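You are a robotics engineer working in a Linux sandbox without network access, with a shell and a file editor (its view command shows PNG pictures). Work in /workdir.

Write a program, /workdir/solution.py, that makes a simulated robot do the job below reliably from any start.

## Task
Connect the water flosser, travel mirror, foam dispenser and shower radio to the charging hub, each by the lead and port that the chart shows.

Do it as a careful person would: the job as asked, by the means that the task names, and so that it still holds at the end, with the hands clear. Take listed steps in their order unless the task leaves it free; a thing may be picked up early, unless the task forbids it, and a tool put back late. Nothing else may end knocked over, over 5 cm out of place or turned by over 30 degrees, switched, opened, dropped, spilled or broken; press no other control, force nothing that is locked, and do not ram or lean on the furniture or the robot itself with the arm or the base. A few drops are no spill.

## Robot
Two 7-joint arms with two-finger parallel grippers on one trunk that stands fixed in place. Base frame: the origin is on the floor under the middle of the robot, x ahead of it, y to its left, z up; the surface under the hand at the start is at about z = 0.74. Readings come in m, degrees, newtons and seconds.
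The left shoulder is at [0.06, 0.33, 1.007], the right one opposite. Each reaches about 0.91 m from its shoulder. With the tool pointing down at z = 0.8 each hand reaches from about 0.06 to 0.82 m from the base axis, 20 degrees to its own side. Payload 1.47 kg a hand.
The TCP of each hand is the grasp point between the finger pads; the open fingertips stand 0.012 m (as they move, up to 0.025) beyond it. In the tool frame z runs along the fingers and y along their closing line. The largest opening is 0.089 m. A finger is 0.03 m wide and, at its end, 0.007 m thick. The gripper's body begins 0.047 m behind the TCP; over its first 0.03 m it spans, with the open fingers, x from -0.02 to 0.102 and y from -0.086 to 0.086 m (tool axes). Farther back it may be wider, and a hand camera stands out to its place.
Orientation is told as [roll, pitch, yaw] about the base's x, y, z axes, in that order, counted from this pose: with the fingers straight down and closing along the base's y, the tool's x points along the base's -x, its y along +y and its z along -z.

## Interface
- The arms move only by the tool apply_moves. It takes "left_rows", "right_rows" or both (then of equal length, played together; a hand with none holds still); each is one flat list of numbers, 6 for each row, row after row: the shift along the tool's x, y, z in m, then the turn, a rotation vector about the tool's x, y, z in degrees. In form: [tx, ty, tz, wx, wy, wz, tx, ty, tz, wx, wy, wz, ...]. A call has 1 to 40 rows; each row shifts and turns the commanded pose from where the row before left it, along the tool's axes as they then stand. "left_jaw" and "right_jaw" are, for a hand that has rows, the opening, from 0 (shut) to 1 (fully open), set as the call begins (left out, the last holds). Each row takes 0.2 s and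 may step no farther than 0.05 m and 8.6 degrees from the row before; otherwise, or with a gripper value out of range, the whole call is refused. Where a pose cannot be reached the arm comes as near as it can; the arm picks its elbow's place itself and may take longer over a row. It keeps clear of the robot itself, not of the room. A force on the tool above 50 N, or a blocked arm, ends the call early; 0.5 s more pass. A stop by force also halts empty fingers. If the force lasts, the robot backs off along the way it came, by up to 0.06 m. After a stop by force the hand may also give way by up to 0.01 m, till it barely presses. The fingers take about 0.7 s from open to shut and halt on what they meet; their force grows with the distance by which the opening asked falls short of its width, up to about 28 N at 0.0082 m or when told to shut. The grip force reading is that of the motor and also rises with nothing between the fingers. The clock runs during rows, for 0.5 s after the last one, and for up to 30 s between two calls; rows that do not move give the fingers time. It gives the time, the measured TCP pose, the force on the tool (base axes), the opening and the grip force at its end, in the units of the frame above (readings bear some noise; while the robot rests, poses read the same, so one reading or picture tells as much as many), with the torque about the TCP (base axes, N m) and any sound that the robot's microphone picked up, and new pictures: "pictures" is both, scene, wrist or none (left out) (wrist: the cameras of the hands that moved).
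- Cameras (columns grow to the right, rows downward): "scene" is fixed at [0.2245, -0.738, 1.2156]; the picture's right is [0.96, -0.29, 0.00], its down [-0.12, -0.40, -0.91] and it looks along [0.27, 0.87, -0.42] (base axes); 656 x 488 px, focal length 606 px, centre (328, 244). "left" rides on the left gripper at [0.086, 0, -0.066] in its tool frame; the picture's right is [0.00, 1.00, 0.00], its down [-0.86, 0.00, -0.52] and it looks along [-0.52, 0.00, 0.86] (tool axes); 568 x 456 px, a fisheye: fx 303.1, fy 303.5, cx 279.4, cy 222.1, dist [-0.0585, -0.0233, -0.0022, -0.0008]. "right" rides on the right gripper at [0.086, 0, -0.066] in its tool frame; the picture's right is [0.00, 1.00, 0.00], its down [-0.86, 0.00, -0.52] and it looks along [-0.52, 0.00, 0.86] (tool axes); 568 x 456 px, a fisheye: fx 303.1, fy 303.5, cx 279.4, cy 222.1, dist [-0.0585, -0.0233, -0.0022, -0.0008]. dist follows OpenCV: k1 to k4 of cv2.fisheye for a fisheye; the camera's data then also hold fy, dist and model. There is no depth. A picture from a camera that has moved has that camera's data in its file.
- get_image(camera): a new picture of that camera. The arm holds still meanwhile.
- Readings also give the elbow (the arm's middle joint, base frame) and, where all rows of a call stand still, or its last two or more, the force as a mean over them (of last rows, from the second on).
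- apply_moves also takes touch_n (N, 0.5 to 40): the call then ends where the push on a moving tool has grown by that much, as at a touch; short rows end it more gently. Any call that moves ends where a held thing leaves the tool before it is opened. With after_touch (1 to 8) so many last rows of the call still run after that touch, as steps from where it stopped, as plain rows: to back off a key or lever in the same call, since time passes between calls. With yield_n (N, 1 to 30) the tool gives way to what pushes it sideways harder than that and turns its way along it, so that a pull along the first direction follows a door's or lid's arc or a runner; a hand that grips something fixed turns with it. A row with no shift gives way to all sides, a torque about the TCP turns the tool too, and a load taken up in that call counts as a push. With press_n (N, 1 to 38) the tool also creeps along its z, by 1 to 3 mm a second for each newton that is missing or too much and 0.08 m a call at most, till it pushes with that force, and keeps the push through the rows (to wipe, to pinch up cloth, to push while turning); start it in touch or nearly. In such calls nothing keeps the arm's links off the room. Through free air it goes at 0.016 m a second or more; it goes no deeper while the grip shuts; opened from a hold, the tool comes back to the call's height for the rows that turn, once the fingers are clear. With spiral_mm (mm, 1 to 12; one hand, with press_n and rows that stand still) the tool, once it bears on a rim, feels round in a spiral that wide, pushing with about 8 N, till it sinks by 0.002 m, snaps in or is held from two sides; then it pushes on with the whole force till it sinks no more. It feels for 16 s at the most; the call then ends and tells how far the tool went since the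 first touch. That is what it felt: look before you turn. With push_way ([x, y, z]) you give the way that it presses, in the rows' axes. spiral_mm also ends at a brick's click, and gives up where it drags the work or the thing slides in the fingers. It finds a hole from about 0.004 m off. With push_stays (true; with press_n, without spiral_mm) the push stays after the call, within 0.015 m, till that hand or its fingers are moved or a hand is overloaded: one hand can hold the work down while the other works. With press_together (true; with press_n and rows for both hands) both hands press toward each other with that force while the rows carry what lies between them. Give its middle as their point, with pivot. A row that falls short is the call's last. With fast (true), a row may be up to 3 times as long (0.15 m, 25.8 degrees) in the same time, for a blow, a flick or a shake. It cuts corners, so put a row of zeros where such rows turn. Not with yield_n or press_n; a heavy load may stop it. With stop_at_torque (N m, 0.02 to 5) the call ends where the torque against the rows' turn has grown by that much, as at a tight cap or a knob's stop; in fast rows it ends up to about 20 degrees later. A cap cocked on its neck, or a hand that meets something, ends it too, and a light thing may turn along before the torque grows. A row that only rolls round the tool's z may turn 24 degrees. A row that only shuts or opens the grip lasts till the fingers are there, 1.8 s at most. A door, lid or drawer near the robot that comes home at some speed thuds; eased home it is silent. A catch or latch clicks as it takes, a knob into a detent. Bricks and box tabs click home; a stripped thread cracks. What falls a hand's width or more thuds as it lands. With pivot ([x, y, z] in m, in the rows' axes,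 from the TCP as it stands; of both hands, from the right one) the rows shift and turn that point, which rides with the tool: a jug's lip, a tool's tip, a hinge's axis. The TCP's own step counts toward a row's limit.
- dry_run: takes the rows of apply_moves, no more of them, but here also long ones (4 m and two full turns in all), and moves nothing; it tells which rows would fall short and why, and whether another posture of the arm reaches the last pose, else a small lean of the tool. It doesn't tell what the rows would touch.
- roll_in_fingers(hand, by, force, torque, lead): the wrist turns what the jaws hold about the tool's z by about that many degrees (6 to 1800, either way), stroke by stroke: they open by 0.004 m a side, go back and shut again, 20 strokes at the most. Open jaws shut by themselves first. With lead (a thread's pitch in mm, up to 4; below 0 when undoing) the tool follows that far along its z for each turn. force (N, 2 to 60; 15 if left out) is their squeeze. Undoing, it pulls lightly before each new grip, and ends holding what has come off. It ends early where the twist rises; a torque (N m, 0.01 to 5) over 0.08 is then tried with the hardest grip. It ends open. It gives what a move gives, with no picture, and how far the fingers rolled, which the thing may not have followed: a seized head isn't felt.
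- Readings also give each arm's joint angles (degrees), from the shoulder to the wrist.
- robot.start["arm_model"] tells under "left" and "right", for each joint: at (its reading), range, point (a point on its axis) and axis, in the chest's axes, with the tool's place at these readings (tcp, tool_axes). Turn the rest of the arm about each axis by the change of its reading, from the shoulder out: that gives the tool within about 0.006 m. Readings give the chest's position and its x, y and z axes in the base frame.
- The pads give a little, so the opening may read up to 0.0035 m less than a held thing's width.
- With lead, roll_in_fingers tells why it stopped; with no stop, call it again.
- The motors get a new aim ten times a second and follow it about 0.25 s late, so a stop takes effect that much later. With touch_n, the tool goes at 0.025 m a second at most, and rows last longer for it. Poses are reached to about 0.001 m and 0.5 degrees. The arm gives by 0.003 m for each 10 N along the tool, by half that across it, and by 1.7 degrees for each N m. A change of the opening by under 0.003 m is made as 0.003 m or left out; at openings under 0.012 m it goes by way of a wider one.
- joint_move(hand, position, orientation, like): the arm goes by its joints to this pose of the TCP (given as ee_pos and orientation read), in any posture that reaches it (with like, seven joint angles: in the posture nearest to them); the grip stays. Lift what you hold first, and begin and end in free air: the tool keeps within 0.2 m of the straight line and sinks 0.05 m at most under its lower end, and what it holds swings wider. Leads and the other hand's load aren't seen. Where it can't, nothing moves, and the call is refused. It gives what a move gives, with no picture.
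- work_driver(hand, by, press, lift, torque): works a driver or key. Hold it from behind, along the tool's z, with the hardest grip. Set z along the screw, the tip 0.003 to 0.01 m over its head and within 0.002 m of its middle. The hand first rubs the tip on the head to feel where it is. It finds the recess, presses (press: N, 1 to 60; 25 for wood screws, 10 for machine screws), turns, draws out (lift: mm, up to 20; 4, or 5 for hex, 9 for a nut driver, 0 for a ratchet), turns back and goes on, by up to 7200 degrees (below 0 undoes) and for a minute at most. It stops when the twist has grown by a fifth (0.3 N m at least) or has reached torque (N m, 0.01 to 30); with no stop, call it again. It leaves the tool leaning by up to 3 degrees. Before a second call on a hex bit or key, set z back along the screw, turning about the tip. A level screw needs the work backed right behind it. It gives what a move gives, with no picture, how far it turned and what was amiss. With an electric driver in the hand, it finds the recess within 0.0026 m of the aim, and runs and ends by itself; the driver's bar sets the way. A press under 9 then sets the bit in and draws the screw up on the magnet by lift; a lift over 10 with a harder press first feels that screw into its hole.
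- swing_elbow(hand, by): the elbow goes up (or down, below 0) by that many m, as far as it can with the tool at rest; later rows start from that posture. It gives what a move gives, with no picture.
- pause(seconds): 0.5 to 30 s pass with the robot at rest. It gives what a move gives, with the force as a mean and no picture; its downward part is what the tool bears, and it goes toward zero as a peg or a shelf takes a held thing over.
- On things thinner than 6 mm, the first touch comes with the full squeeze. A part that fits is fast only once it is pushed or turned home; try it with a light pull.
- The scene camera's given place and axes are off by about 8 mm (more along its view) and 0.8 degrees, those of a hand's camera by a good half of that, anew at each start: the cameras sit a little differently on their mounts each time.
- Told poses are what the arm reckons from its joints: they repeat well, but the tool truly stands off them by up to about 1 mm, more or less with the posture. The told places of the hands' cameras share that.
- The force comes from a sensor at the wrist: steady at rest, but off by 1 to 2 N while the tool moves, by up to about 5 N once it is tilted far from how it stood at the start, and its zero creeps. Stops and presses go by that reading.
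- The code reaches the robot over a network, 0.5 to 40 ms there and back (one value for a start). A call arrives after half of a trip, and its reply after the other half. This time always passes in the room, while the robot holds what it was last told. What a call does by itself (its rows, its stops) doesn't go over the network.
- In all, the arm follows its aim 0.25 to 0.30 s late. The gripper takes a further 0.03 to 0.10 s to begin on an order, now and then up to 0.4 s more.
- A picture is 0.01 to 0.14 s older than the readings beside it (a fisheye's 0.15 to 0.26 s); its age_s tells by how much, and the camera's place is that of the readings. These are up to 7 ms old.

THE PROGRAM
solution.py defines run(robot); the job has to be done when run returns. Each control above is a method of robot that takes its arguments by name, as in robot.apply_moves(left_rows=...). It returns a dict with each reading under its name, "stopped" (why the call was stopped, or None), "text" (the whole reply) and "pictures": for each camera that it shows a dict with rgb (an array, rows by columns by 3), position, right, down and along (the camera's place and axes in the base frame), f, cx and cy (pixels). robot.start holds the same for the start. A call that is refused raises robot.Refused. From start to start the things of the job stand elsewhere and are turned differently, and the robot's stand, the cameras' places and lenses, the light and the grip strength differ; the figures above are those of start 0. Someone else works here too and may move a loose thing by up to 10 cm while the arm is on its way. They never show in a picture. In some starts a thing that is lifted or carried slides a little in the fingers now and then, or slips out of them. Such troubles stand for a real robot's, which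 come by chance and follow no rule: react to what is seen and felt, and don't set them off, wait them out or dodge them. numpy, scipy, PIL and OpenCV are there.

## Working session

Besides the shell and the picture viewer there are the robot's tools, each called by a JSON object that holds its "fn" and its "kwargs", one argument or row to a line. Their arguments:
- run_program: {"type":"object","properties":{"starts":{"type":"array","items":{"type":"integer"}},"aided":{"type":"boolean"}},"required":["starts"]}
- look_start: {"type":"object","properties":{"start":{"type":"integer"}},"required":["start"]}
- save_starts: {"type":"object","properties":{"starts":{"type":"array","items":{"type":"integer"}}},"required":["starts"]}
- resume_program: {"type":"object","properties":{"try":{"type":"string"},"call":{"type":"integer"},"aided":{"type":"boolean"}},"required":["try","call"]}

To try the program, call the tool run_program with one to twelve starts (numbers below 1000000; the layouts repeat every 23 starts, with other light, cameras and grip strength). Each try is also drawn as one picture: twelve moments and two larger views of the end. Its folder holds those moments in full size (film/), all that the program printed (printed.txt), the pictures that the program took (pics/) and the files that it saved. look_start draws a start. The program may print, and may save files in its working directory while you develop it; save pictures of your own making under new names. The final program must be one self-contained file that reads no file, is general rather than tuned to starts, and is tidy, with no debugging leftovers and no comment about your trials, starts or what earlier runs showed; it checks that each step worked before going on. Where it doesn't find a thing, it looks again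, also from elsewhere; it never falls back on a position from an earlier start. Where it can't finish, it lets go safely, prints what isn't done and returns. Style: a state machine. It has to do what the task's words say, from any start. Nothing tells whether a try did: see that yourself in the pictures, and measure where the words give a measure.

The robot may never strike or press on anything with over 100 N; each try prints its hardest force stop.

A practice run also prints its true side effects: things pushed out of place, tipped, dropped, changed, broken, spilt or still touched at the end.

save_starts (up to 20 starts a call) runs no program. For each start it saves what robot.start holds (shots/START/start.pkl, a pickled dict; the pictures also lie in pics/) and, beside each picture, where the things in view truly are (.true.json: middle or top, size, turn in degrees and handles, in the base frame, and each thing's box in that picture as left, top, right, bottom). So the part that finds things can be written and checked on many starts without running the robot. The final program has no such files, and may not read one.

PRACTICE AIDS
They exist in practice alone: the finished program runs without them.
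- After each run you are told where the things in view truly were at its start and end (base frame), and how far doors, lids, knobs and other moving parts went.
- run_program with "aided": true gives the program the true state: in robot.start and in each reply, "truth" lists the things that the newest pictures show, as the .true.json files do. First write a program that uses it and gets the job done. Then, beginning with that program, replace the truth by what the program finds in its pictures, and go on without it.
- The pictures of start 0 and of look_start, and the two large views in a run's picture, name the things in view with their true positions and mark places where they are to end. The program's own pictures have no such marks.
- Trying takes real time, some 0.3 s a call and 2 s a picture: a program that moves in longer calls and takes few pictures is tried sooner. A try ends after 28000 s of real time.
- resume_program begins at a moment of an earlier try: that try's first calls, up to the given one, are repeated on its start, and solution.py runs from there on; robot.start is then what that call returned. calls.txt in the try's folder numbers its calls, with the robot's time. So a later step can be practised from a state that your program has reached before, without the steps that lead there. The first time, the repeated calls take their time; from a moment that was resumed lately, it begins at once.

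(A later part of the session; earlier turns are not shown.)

{"fn": "run_program", "kwargs": {
  "starts": [207,208,209,210,211,212,213,214,215,216,217,218]
}}

```text
start 207: the program ran to its end; ended at 768 s after 577 calls; force stops 0; side effects: none; picture: runs/029_start207/film.png
truly, at the start (base frame, m): blue lead middle [0.424, 0.164, 0.744]; blue flat plug middle [0.527, 0.121, 0.745], turned -98.0 degrees; blue round plug middle [0.542, 0.224, 0.746], turned -98.0 degrees; red lead middle [0.379, 0.311, 0.743]; red flat plug middle [0.471, 0.227, 0.745], turned -108.0 degrees; red round plug middle [0.503, 0.326, 0.746], turned -108.0 degrees; green lead middle [0.448, -0.126, 0.744]; green flat plug middle [0.519, -0.023, 0.745], turned -60.0 degrees; green round plug middle [0.572, -0.113, 0.746], turned -60.0 degrees; orange lead middle [0.392, -0.192, 0.743]; orange flat plug middle [0.515, -0.179, 0.745], turned -110.0 degrees; orange round plug middle [0.482, -0.279, 0.746], turned -109.0 degrees; travel mirror middle [0.669, 0.225, 0.835], turned -90.0 degrees; water flosser middle [0.664, 0.344, 0.835], turned -91.0 degrees; charging hub middle [0.645, 0.043, 0.763], turned -94.0 degrees; foam dispenser middle [0.667, -0.106, 0.815], turned -87.0 degrees
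truly, at the end (base frame, m): blue lead middle [0.519, 0.195, 0.755]; blue flat plug middle [0.605, 0.061, 0.768], turned -91.0 degrees; blue round plug middle [0.605, 0.344, 0.768], turned -90.0 degrees; red lead middle [0.494, 0.159, 0.754]; red flat plug middle [0.605, 0.097, 0.768], turned -90.0 degrees; red round plug middle [0.606, 0.225, 0.768], turned -90.0 degrees; green lead middle [0.493, -0.059, 0.752]; green flat plug middle [0.605, -0.011, 0.768], turned -90.0 degrees; green round plug middle [0.605, -0.106, 0.767], turned -90.0 degrees; orange lead middle [0.51, -0.104, 0.754]; orange flat plug middle [0.605, 0.024, 0.768], turned -88.0 degrees; orange round plug middle [0.606, -0.231, 0.768], turned -89.0 degrees; water flosser middle [0.67, 0.344, 0.835], turned -90.0 degrees; travel mirror middle [0.67, 0.225, 0.835], turned -90.0 degrees; shower radio middle [0.67, -0.23, 0.798], turned -90.0 degrees; foam dispenser middle [0.67, -0.106, 0.815], turned -90.0 degrees
Chart: port 1, red lead, travel mirror
Chart: port 2, blue lead, water flosser
Chart: port 3, orange lead, shower radio
Chart: port 4, green lead, foam dispenser
Done: all four leads are plugged in at both ends.

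start 208: the program ran to its end; ended at 672 s after 469 calls; force stops 0; side effects: none; picture: runs/029_start208/film.png
truly, at the start (base frame, m): blue lead middle [0.537, 0.079, 0.743]; blue flat plug middle [0.661, 0.066, 0.745], turned -71.0 degrees; blue round plug middle [0.627, 0.165, 0.746], turned -71.0 degrees; red lead middle [0.523, 0.258, 0.743]; red flat plug middle [0.646, 0.282, 0.745], turned -54.0 degrees; red round plug middle [0.585, 0.367, 0.746], turned -54.0 degrees; green lead middle [0.517, -0.08, 0.743]; green flat plug middle [0.614, -0.003, 0.745], turned -80.0 degrees; green round plug middle [0.64, -0.104, 0.746], turned -76.0 degrees; orange lead middle [0.446, -0.087, 0.742]; orange flat plug middle [0.565, -0.051, 0.745], turned -99.0 degrees; orange round plug middle [0.551, -0.154, 0.746], turned -98.0 degrees; travel mirror middle [0.763, 0.212, 0.835], turned -92.0 degrees; water flosser middle [0.745, 0.347, 0.835], turned -83.0 degrees; charging hub middle [0.767, 0.054, 0.763], turned -90.0 degrees
truly, at the end (base frame, m): blue lead middle [0.614, 0.208, 0.757]; blue flat plug middle [0.705, 0.072, 0.768], turned -90.0 degrees; blue round plug middle [0.705, 0.346, 0.768], turned -90.0 degrees; red lead middle [0.594, 0.162, 0.753]; red flat plug middle [0.705, 0.108, 0.768], turned -90.0 degrees; red round plug middle [0.706, 0.211, 0.768], turned -90.0 degrees; green lead middle [0.594, -0.063, 0.752]; green flat plug middle [0.705, 0.0, 0.768], turned -90.0 degrees; green round plug middle [0.705, -0.126, 0.768], turned -91.0 degrees; orange lead middle [0.622, -0.114, 0.758]; orange flat plug middle [0.705, 0.036, 0.768], turned -89.0 degrees; orange round plug middle [0.705, -0.264, 0.767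], turned -91.0 degrees; water flosser middle [0.77, 0.346, 0.835], turned -90.0 degrees; shower radio middle [0.77, -0.264, 0.798], turned -90.0 degrees; travel mirror middle [0.77, 0.211, 0.835], turned -90.0 degrees
Chart: port 1, red lead, travel mirror
Chart: port 2, blue lead, water flosser
Chart: port 3, orange lead, shower radio
Chart: port 4, green lead, foam dispenser
Done: all four leads are plugged in at both ends.

start 209: the program ran to its end; ended at 741 s after 551 calls; force stops 0; side effects: none; picture: runs/029_start209/film.png
truly, at the start (base frame, m): blue lead middle [0.483, -0.11, 0.744]; blue flat plug middle [0.603, -0.077, 0.745], turned -51.0 degrees; blue round plug middle [0.535, 0.003, 0.746], turned -50.0 degrees; red lead middle [0.436, 0.148, 0.743]; red flat plug middle [0.559, 0.128, 0.745], turned -74.0 degrees; red round plug middle [0.532, 0.229, 0.746], turned -74.0 degrees; green lead middle [0.451, -0.151, 0.743]; green flat plug middle [0.575, -0.137, 0.745], turned -107.0 degrees; green round plug middle [0.542, -0.235, 0.746], turned -108.0 degrees; orange lead middle [0.477, -0.389, 0.743]; orange flat plug middle [0.563, -0.3, 0.745], turned -69.0 degrees; orange round plug middle [0.601, -0.397, 0.746], turned -69.0 degrees; foam dispenser middle [0.71, -0.266, 0.815], turned -97.0 degrees; shower radio middle [0.703, -0.421, 0.798], turned -103.0 degrees; travel mirror middle [0.701, 0.069, 0.835], turned -83.0 degrees; water flosser middle [0.698, 0.209, 0.835], turned -85.0 degrees
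truly, at the end (base frame, m): blue lead middle [0.582, 0.045, 0.76]; blue flat plug middle [0.655, -0.081, 0.768], turned -90.0 degrees; blue round plug middle [0.655, 0.208, 0.768], turned -90.0 degrees; red lead middle [0.543, 0.015, 0.754]; red flat plug middle [0.655, -0.045, 0.768], turned -90.0 degrees; red round plug middle [0.656, 0.068, 0.768], turned -90.0 degrees; green lead middle [0.568, -0.16, 0.754]; green flat plug middle [0.655, -0.152, 0.767], turned -92.0 degrees; green round plug middle [0.655, -0.266, 0.768], turned -90.0 degrees; orange lead middle [0.573, -0.271, 0.755]; orange flat plug middle [0.654, -0.119, 0.768], turned -85.0 degrees; orange round plug middle [0.655, -0.421, 0.768], turned -91.0 degrees; shower radio middle [0.72, -0.421, 0.798], turned -90.0 degrees; foam dispenser middle [0.72, -0.266, 0.815], turned -90.0 degrees; water flosser middle [0.72, 0.209, 0.835], turned -90.0 degrees
Chart: port 1, red lead, travel mirror
Chart: port 2, blue lead, water flosser
Chart: port 3, orange lead, shower radio
Chart: port 4, green lead, foam dispenser
Done: all four leads are plugged in at both ends.

start 210: the program ran to its end; ended at 732 s after 527 calls; force stops 0; side effects: none; picture: runs/029_start210/film.png
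truly, at the start (base frame, m): blue lead middle [0.382, 0.149, 0.743]; blue flat plug middle [0.452, 0.046, 0.745], turned -121.0 degrees; blue round plug middle [0.506, 0.134, 0.746], turned -121.0 degrees; red lead middle [0.431, 0.412, 0.743]; red flat plug middle [0.51, 0.316, 0.745], turned -116.0 degrees; red round plug middle [0.555, 0.409, 0.746], turned -116.0 degrees; green lead middle [0.425, -0.075, 0.743]; green flat plug middle [0.538, -0.022, 0.745], turned -90.0 degrees; green round plug middle [0.539, -0.127, 0.746], turned -90.0 degrees; orange lead middle [0.346, -0.128, 0.743]; orange flat plug middle [0.456, -0.07, 0.745], turned -87.0 degrees; orange round plug middle [0.462, -0.174, 0.746], turned -87.0 degrees; foam dispenser middle [0.667, -0.093, 0.815], turned -92.0 degrees; shower radio middle [0.655, -0.251, 0.798], turned -94.0 degrees; charging hub middle [0.669, 0.05, 0.763], turned -90.0 degrees; travel mirror middle [0.65, 0.216, 0.835], turned -92.0 degrees
truly, at the end (base frame, m): blue lead middle [0.515, 0.211, 0.756]; blue flat plug middle [0.604, 0.069, 0.768], turned -94.0 degrees; blue round plug middle [0.605, 0.351, 0.768], turned -90.0 degrees; red lead middle [0.494, 0.163, 0.753]; red flat plug middle [0.605, 0.104, 0.768], turned -90.0 degrees; red round plug middle [0.606, 0.217, 0.768], turned -90.0 degrees; green lead middle [0.493, -0.051, 0.752]; green flat plug middle [0.605, -0.004, 0.768], turned -90.0 degrees; green round plug middle [0.606, -0.092, 0.768], turned -90.0 degrees; orange lead middle [0.515, -0.111, 0.758]; orange flat plug middle [0.605, 0.031, 0.768], turned -86.0 degrees; orange round plug middle [0.606, -0.25, 0.768], turned -90.0 degrees; water flosser middle [0.67, 0.351, 0.835],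 turned -90.0 degrees; shower radio middle [0.67, -0.25, 0.798], turned -90.0 degrees; travel mirror middle [0.67, 0.217, 0.835], turned -90.0 degrees; foam dispenser middle [0.67, -0.092, 0.815], turned -90.0 degrees
Chart: port 1, red lead, travel mirror
Chart: port 2, blue lead, water flosser
Chart: port 3, orange lead, shower radio
Chart: port 4, green lead, foam dispenser
Done: all four leads are plugged in at both ends.

start 211: the program ran to its end; ended at 765 s after 539 calls; force stops 0; side effects: none; picture: runs/029_start211/film.png
truly, at the start (base frame, m): blue lead middle [0.486, 0.149, 0.743]; blue flat plug middle [0.555, 0.045, 0.745], turned -122.0 degrees; blue round plug middle [0.61, 0.134, 0.746], turned -122.0 degrees; red lead middle [0.526, 0.361, 0.743]; red flat plug middle [0.627, 0.288, 0.745], turned -101.0 degrees; red round plug middle [0.647, 0.39, 0.746], turned -101.0 degrees; green lead middle [0.538, -0.026, 0.744]; green flat plug middle [0.645, 0.052, 0.745], turned -88.0 degrees; green round plug middle [0.649, -0.052, 0.746], turned -88.0 degrees; orange lead middle [0.519, -0.114, 0.743]; orange flat plug middle [0.642, -0.138, 0.745], turned -126.0 degrees; orange round plug middle [0.581, -0.222, 0.746], turned -126.0 degrees; water flosser middle [0.749, 0.371, 0.835], turned -88.0 degrees; travel mirror middle [0.766, 0.242, 0.835], turned -86.0 degrees; charging hub middle [0.749, 0.059, 0.763], turned -87.0 degrees
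truly, at the end (base frame, m): blue lead middle [0.62, 0.223, 0.757]; blue flat plug middle [0.705, 0.077, 0.768], turned -91.0 degrees; blue round plug middle [0.705, 0.37, 0.768], turned -89.0 degrees; red lead middle [0.594, 0.18, 0.753]; red flat plug middle [0.705, 0.113, 0.768], turned -91.0 degrees; red round plug middle [0.706, 0.242, 0.768], turned -90.0 degrees; green lead middle [0.597, -0.082, 0.753]; green flat plug middle [0.705, 0.005, 0.768], turned -90.0 degrees; green round plug middle [0.706, -0.133, 0.768], turned -90.0 degrees; orange lead middle [0.624, -0.112, 0.76]; orange flat plug middle [0.705, 0.041, 0.768], turned -89.0 degrees; orange round plug middle [0.706, -0.263, 0.768], turned -89.0 degrees; water flosser middle [0.77, 0.371, 0.835], turned -90.0 degrees; shower radio middle [0.77, -0.263, 0.798], turned -90.0 degrees; travel mirror middle [0.77, 0.242, 0.835], turned -90.0 degrees
Chart: port 1, red lead, travel mirror
Chart: port 2, blue lead, water flosser
Chart: port 3, orange lead, shower radio
Chart: port 4, green lead, foam dispenser
Done: all four leads are plugged in at both ends.

start 212: the program ran to its end; ended at 649 s after 469 calls; force stops 0; side effects: none; picture: runs/029_start212/film.png
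truly, at the start (base frame, m): blue lead middle [0.489, 0.022, 0.743]; blue flat plug middle [0.597, -0.04, 0.745], turned -95.0 degrees; blue round plug middle [0.607, 0.064, 0.746], turned -95.0 degrees; red lead middle [0.412, 0.22, 0.742]; red flat plug middle [0.528, 0.175, 0.745], turned -86.0 degrees; red round plug middle [0.522, 0.279, 0.746], turned -86.0 degrees; green lead middle [0.469, -0.102, 0.743]; green flat plug middle [0.593, -0.091, 0.745], turned -110.0 degrees; green round plug middle [0.558, -0.189, 0.746], turned -110.0 degrees; orange lead middle [0.479, -0.361, 0.743]; orange flat plug middle [0.59, -0.305, 0.745], turned -88.0 degrees; orange round plug middle [0.594, -0.409, 0.746], turned -88.0 degrees; foam dispenser middle [0.697, -0.227, 0.815], turned -80.0 degrees; shower radio middle [0.711, -0.358, 0.798], turned -82.0 degrees; travel mirror middle [0.712, 0.112, 0.835], turned -88.0 degrees; water flosser middle [0.708, 0.262, 0.835], turned -89.0 degrees
truly, at the end (base frame, m): blue lead middle [0.572, 0.112, 0.757]; blue flat plug middle [0.655, -0.035, 0.768], turned -90.0 degrees; blue round plug middle [0.655, 0.262, 0.768], turned -90.0 degrees; red lead middle [0.544, 0.059, 0.753]; red flat plug middle [0.655, 0.0, 0.768], turned -90.0 degrees; red round plug middle [0.655, 0.112, 0.768], turned -91.0 degrees; green lead middle [0.544, -0.165, 0.752]; green flat plug middle [0.655, -0.107, 0.768], turned -90.0 degrees; green round plug middle [0.655, -0.226, 0.768], turned -90.0 degrees; orange lead middle [0.568, -0.214, 0.759]; orange flat plug middle [0.655, -0.072, 0.768], turned -90.0 degrees; orange round plug middle [0.655, -0.358, 0.768], turned -90.0 degrees; shower radio middle [0.72, -0.358, 0.798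], turned -90.0 degrees; water flosser middle [0.72, 0.261, 0.835], turned -90.0 degrees; foam dispenser middle [0.72, -0.227, 0.815], turned -90.0 degrees
Chart: port 1, red lead, travel mirror
Chart: port 2, blue lead, water flosser
Chart: port 3, orange lead, shower radio
Chart: port 4, green lead, foam dispenser
Done: all four leads are plugged in at both ends.

start 213: the program ran to its end; ended at 755 s after 554 calls; force stops 0; side effects: none; picture: runs/029_start213/film.png
truly, at the start (base frame, m): blue lead middle [0.452, 0.131, 0.743]; blue flat plug middle [0.525, 0.031, 0.745], turned -119.0 degrees; blue round plug middle [0.576, 0.121, 0.746], turned -119.0 degrees; red lead middle [0.442, 0.411, 0.743]; red flat plug middle [0.545, 0.342, 0.745], turned -99.0 degrees; red round plug middle [0.562, 0.444, 0.746], turned -99.0 degrees; green lead middle [0.485, -0.008, 0.744]; green flat plug middle [0.6, 0.034, 0.745], turned -95.0 degrees; green round plug middle [0.592, -0.07, 0.746], turned -95.0 degrees; orange lead middle [0.463, -0.167, 0.743]; orange flat plug middle [0.571, -0.105, 0.745], turned -85.0 degrees; orange round plug middle [0.58, -0.209, 0.746], turned -85.0 degrees; foam dispenser middle [0.694, -0.05, 0.815], turned -87.0 degrees; shower radio middle [0.699, -0.191, 0.798], turned -89.0 degrees; charging hub middle [0.696, 0.095, 0.763], turned -88.0 degrees
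truly, at the end (base frame, m): blue lead middle [0.565, 0.251, 0.757]; blue flat plug middle [0.655, 0.112, 0.768], turned -90.0 degrees; blue round plug middle [0.655, 0.391, 0.768], turned -90.0 degrees; red lead middle [0.543, 0.207, 0.753]; red flat plug middle [0.655, 0.148, 0.768], turned -90.0 degrees; red round plug middle [0.655, 0.26, 0.768], turned -90.0 degrees; green lead middle [0.544, 0.001, 0.755]; green flat plug middle [0.655, 0.04, 0.768], turned -90.0 degrees; green round plug middle [0.654, -0.05, 0.768], turned -90.0 degrees; orange lead middle [0.562, -0.057, 0.756]; orange flat plug middle [0.655, 0.076, 0.768], turned -89.0 degrees; orange round plug middle [0.655, -0.191, 0.768], turned -91.0 degrees; water flosser middle [0.72, 0.391, 0.835], turned -90.0 degrees; travel mirror middle [0.72, 0.26, 0.835], turned -90.0 degrees; shower radio middle [0.72, -0.191, 0.798], turned -90.0 degrees
Chart: port 1, red lead, travel mirror
Chart: port 2, blue lead, water flosser
Chart: port 3, orange lead, shower radio
Chart: port 4, green lead, foam dispenser
Done: all four leads are plugged in at both ends.

start 214: the program ran to its end; ended at 675 s after 476 calls; force stops 0; side effects: none; picture: runs/029_start214/film.png
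truly, at the start (base frame, m): blue lead middle [0.408, 0.043, 0.743]; blue flat plug middle [0.527, 0.007, 0.745], turned -82.0 degrees; blue round plug middle [0.513, 0.11, 0.746], turned -82.0 degrees; red lead middle [0.422, 0.318, 0.743]; red flat plug middle [0.515, 0.236, 0.745], turned -107.0 degrees; red round plug middle [0.546, 0.336, 0.746], turned -107.0 degrees; green lead middle [0.436, -0.093, 0.743]; green flat plug middle [0.556, -0.063, 0.745], turned -95.0 degrees; green round plug middle [0.538, -0.161, 0.746], turned -100.0 degrees; orange lead middle [0.392, -0.224, 0.743]; orange flat plug middle [0.512, -0.212, 0.745], turned -108.0 degrees; orange round plug middle [0.488, -0.308, 0.746], turned -111.0 degrees; foam dispenser middle [0.658, -0.164, 0.815], turned -85.0 degrees; travel mirror middle [0.651, 0.178, 0.835], turned -94.0 degrees; shower radio middle [0.658, -0.296, 0.798], turned -84.0 degrees; water flosser middle [0.663, 0.303, 0.835], turned -88.0 degrees
truly, at the end (base frame, m): blue lead middle [0.518, 0.158, 0.757]; blue flat plug middle [0.605, 0.013, 0.768], turned -92.0 degrees; blue round plug middle [0.606, 0.303, 0.768], turned -90.0 degrees; red lead middle [0.494, 0.116, 0.753]; red flat plug middle [0.605, 0.049, 0.768], turned -91.0 degrees; red round plug middle [0.605, 0.178, 0.768], turned -90.0 degrees; green lead middle [0.493, -0.11, 0.752]; green flat plug middle [0.605, -0.059, 0.768], turned -90.0 degrees; green round plug middle [0.605, -0.164, 0.768], turned -90.0 degrees; orange lead middle [0.513, -0.16, 0.758]; orange flat plug middle [0.605, -0.024, 0.768], turned -88.0 degrees; orange round plug middle [0.606, -0.296, 0.768], turned -90.0 degrees; water flosser middle [0.67, 0.303, 0.835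], turned -90.0 degrees; shower radio middle [0.67, -0.296, 0.798], turned -90.0 degrees; travel mirror middle [0.67, 0.178, 0.835], turned -90.0 degrees; foam dispenser middle [0.67, -0.164, 0.815], turned -90.0 degrees
Chart: port 1, red lead, travel mirror
Chart: port 2, blue lead, water flosser
Chart: port 3, orange lead, shower radio
Chart: port 4, green lead, foam dispenser
Done: all four leads are plugged in at both ends.

start 215: the program ran to its end; ended at 767 s after 554 calls; force stops 0; side effects: none; picture: runs/029_start215/film.png
truly, at the start (base frame, m): blue lead middle [0.469, 0.015, 0.743]; blue flat plug middle [0.586, -0.027, 0.745], turned -85.0 degrees; blue round plug middle [0.577, 0.077, 0.746], turned -85.0 degrees; red lead middle [0.471, 0.216, 0.743]; red flat plug middle [0.549, 0.119, 0.745], turned -117.0 degrees; red round plug middle [0.596, 0.212, 0.746], turned -117.0 degrees; green lead middle [0.451, -0.194, 0.743]; green flat plug middle [0.573, -0.169, 0.745], turned -103.0 degrees; green round plug middle [0.549, -0.271, 0.746], turned -103.0 degrees; orange lead middle [0.402, -0.416, 0.742]; orange flat plug middle [0.479, -0.318, 0.745], turned -63.0 degrees; orange round plug middle [0.527, -0.41, 0.746], turned -63.0 degrees; travel mirror middle [0.703, 0.076, 0.835], turned -88.0 degrees; foam dispenser middle [0.705, -0.246, 0.815], turned -95.0 degrees
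truly, at the end (base frame, m): blue lead middle [0.567, 0.065, 0.757]; blue flat plug middle [0.655, -0.079, 0.768], turned -91.0 degrees; blue round plug middle [0.655, 0.204, 0.768], turned -89.0 degrees; red lead middle [0.562, 0.049, 0.753]; red flat plug middle [0.654, -0.044, 0.768], turned -90.0 degrees; red round plug middle [0.655, 0.075, 0.768], turned -90.0 degrees; green lead middle [0.543, -0.197, 0.753]; green flat plug middle [0.655, -0.151, 0.768], turned -90.0 degrees; green round plug middle [0.655, -0.245, 0.768], turned -90.0 degrees; orange lead middle [0.567, -0.258, 0.758]; orange flat plug middle [0.655, -0.116, 0.768], turned -87.0 degrees; orange round plug middle [0.655, -0.4, 0.768], turned -90.0 degrees; shower radio middle [0.72, -0.4, 0.798], turned -90.0 degrees; foam dispenser middle [0.72, -0.245, 0.815], turned -90.0 degrees; water flosser middle [0.72, 0.205, 0.835], turned -90.0 degrees
Chart: port 1, red lead, travel mirror
Chart: port 2, blue lead, water flosser
Chart: port 3, orange lead, shower radio
Chart: port 4, green lead, foam dispenser
Done: all four leads are plugged in at both ends.

start 216: the program ran to its end; ended at 777 s after 548 calls; force stops 0; side effects: none; picture: runs/029_start216/film.png
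truly, at the start (base frame, m): blue lead middle [0.548, -0.001, 0.745]; blue flat plug middle [0.665, -0.039, 0.745], turned -82.0 degrees; blue round plug middle [0.651, 0.064, 0.746], turned -82.0 degrees; red lead middle [0.486, 0.146, 0.743]; red flat plug middle [0.577, 0.061, 0.745], turned -108.0 degrees; red round plug middle [0.61, 0.16, 0.746], turned -108.0 degrees; green lead middle [0.538, -0.145, 0.743]; green flat plug middle [0.662, -0.13, 0.745], turned -108.0 degrees; green round plug middle [0.63, -0.229, 0.746], turned -108.0 degrees; orange lead middle [0.46, -0.315, 0.742]; orange flat plug middle [0.578, -0.275, 0.745], turned -96.0 degrees; orange round plug middle [0.567, -0.379, 0.746], turned -96.0 degrees; travel mirror middle [0.758, 0.116, 0.835], turned -81.0 degrees; water flosser middle [0.76, 0.257, 0.835], turned -93.0 degrees
truly, at the end (base frame, m): blue lead middle [0.617, 0.117, 0.759]; blue flat plug middle [0.705, -0.024, 0.768], turned -90.0 degrees; blue round plug middle [0.705, 0.257, 0.768], turned -89.0 degrees; red lead middle [0.593, 0.061, 0.753]; red flat plug middle [0.704, 0.011, 0.768], turned -90.0 degrees; red round plug middle [0.706, 0.115, 0.768], turned -90.0 degrees; green lead middle [0.594, -0.156, 0.752]; green flat plug middle [0.705, -0.096, 0.767], turned -90.0 degrees; green round plug middle [0.705, -0.213, 0.768], turned -89.0 degrees; orange lead middle [0.623, -0.21, 0.759]; orange flat plug middle [0.705, -0.061, 0.768], turned -89.0 degrees; orange round plug middle [0.705, -0.361, 0.768], turned -90.0 degrees; shower radio middle [0.77, -0.361, 0.798], turned -90.0 degrees; water flosser middle [0.77, 0.257, 0.835], turned -90.0 degrees; foam dispenser middle [0.77, -0.213, 0.815],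 turned -90.0 degrees
Chart: port 1, red lead, travel mirror
Chart: port 2, blue lead, water flosser
Chart: port 3, orange lead, shower radio
Chart: port 4, green lead, foam dispenser
Done: all four leads are plugged in at both ends.

start 217: the program ran to its end; ended at 727 s after 496 calls; force stops 0; side effects: none; picture: runs/029_start217/film.png
truly, at the start (base frame, m): blue lead middle [0.509, 0.131, 0.743]; blue flat plug middle [0.619, 0.073, 0.745], turned -93.0 degrees; blue round plug middle [0.624, 0.177, 0.746], turned -93.0 degrees; red lead middle [0.489, 0.315, 0.743]; red flat plug middle [0.596, 0.253, 0.745], turned -95.0 degrees; red round plug middle [0.606, 0.357, 0.746], turned -95.0 degrees; green lead middle [0.523, -0.028, 0.743]; green flat plug middle [0.646, -0.008, 0.745], turned -105.0 degrees; green round plug middle [0.618, -0.108, 0.746], turned -105.0 degrees; orange lead middle [0.533, -0.279, 0.743]; orange flat plug middle [0.633, -0.205, 0.745], turned -79.0 degrees; orange round plug middle [0.654, -0.307, 0.746], turned -79.0 degrees; travel mirror middle [0.767, 0.223, 0.835], turned -88.0 degrees; foam dispenser middle [0.751, -0.138, 0.815], turned -92.0 degrees; water flosser middle [0.761, 0.345, 0.835], turned -90.0 degrees; charging hub middle [0.746, 0.043, 0.763], turned -90.0 degrees
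truly, at the end (base frame, m): blue lead middle [0.617, 0.203, 0.757]; blue flat plug middle [0.705, 0.061, 0.768], turned -91.0 degrees; blue round plug middle [0.705, 0.345, 0.768], turned -90.0 degrees; red lead middle [0.594, 0.161, 0.753]; red flat plug middle [0.705, 0.096, 0.768], turned -90.0 degrees; red round plug middle [0.705, 0.222, 0.768], turned -90.0 degrees; green lead middle [0.594, -0.072, 0.752]; green flat plug middle [0.705, -0.011, 0.768], turned -90.0 degrees; green round plug middle [0.704, -0.137, 0.768], turned -90.0 degrees; orange lead middle [0.618, -0.119, 0.758]; orange flat plug middle [0.705, 0.024, 0.768], turned -89.0 degrees; orange round plug middle [0.706, -0.263, 0.768], turned -90.0 degrees; water flosser middle [0.77, 0.345, 0.835], turned -90.0 degrees; shower radio middle [0.77, -0.263, 0.798], turned -90.0 degrees; travel mirror middle [0.77, 0.222, 0.835], turned -90.0 degrees
Chart: port 1, red lead, travel mirror
Chart: port 2, blue lead, water flosser
Chart: port 3, orange lead, shower radio
Chart: port 4, green lead, foam dispenser
Done: all four leads are plugged in at both ends.

start 218: the program ran to its end; ended at 847 s after 599 calls; force stops 0; side effects: none; picture: runs/029_start218/film.png
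truly, at the start (base frame, m): blue lead middle [0.518, 0.155, 0.743]; blue flat plug middle [0.643, 0.135, 0.745], turned -74.0 degrees; blue round plug middle [0.611, 0.235, 0.746], turned -78.0 degrees; red lead middle [0.501, 0.428, 0.743]; red flat plug middle [0.561, 0.319, 0.745], turned -126.0 degrees; red round plug middle [0.623, 0.402, 0.746], turned -126.0 degrees; green lead middle [0.468, 0.136, 0.744]; green flat plug middle [0.587, 0.174, 0.745], turned -99.0 degrees; green round plug middle [0.572, 0.07, 0.746], turned -94.0 degrees; orange lead middle [0.531, -0.123, 0.743]; orange flat plug middle [0.654, -0.143, 0.745], turned -124.0 degrees; orange round plug middle [0.596, -0.229, 0.746], turned -124.0 degrees; travel mirror middle [0.761, 0.258, 0.835], turned -91.0 degrees; water flosser middle [0.762, 0.413, 0.835], turned -92.0 degrees; charging hub middle [0.755, 0.105, 0.763], turned -89.0 degrees
truly, at the end (base frame, m): blue lead middle [0.62, 0.267, 0.757]; blue flat plug middle [0.705, 0.123, 0.768], turned -91.0 degrees; blue round plug middle [0.706, 0.414, 0.768], turned -90.0 degrees; red lead middle [0.593, 0.213, 0.753]; red flat plug middle [0.705, 0.159, 0.768], turned -91.0 degrees; red round plug middle [0.706, 0.258, 0.768], turned -90.0 degrees; green lead middle [0.594, -0.01, 0.754]; green flat plug middle [0.705, 0.051, 0.768], turned -90.0 degrees; green round plug middle [0.705, -0.075, 0.768], turned -90.0 degrees; orange lead middle [0.623, -0.062, 0.752]; orange flat plug middle [0.705, 0.087, 0.768], turned -88.0 degrees; orange round plug middle [0.705, -0.211, 0.767], turned -90.0 degrees; water flosser middle [0.77, 0.414, 0.835], turned -90.0 degrees; travel mirror middle [0.77, 0.258, 0.835], turned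 -90.0 degrees; shower radio middle [0.77, -0.211, 0.798], turned -90.0 degrees
Chart: port 1, red lead, travel mirror
Chart: port 2, blue lead, water flosser
Chart: port 3, orange lead, shower radio
Chart: port 4, green lead, foam dispenser
Done: all four leads are plugged in at both ends.
```

```bash
cd /workdir && cmp solution.py dev/sol_028_clean.py
```

```text
(no output)
```

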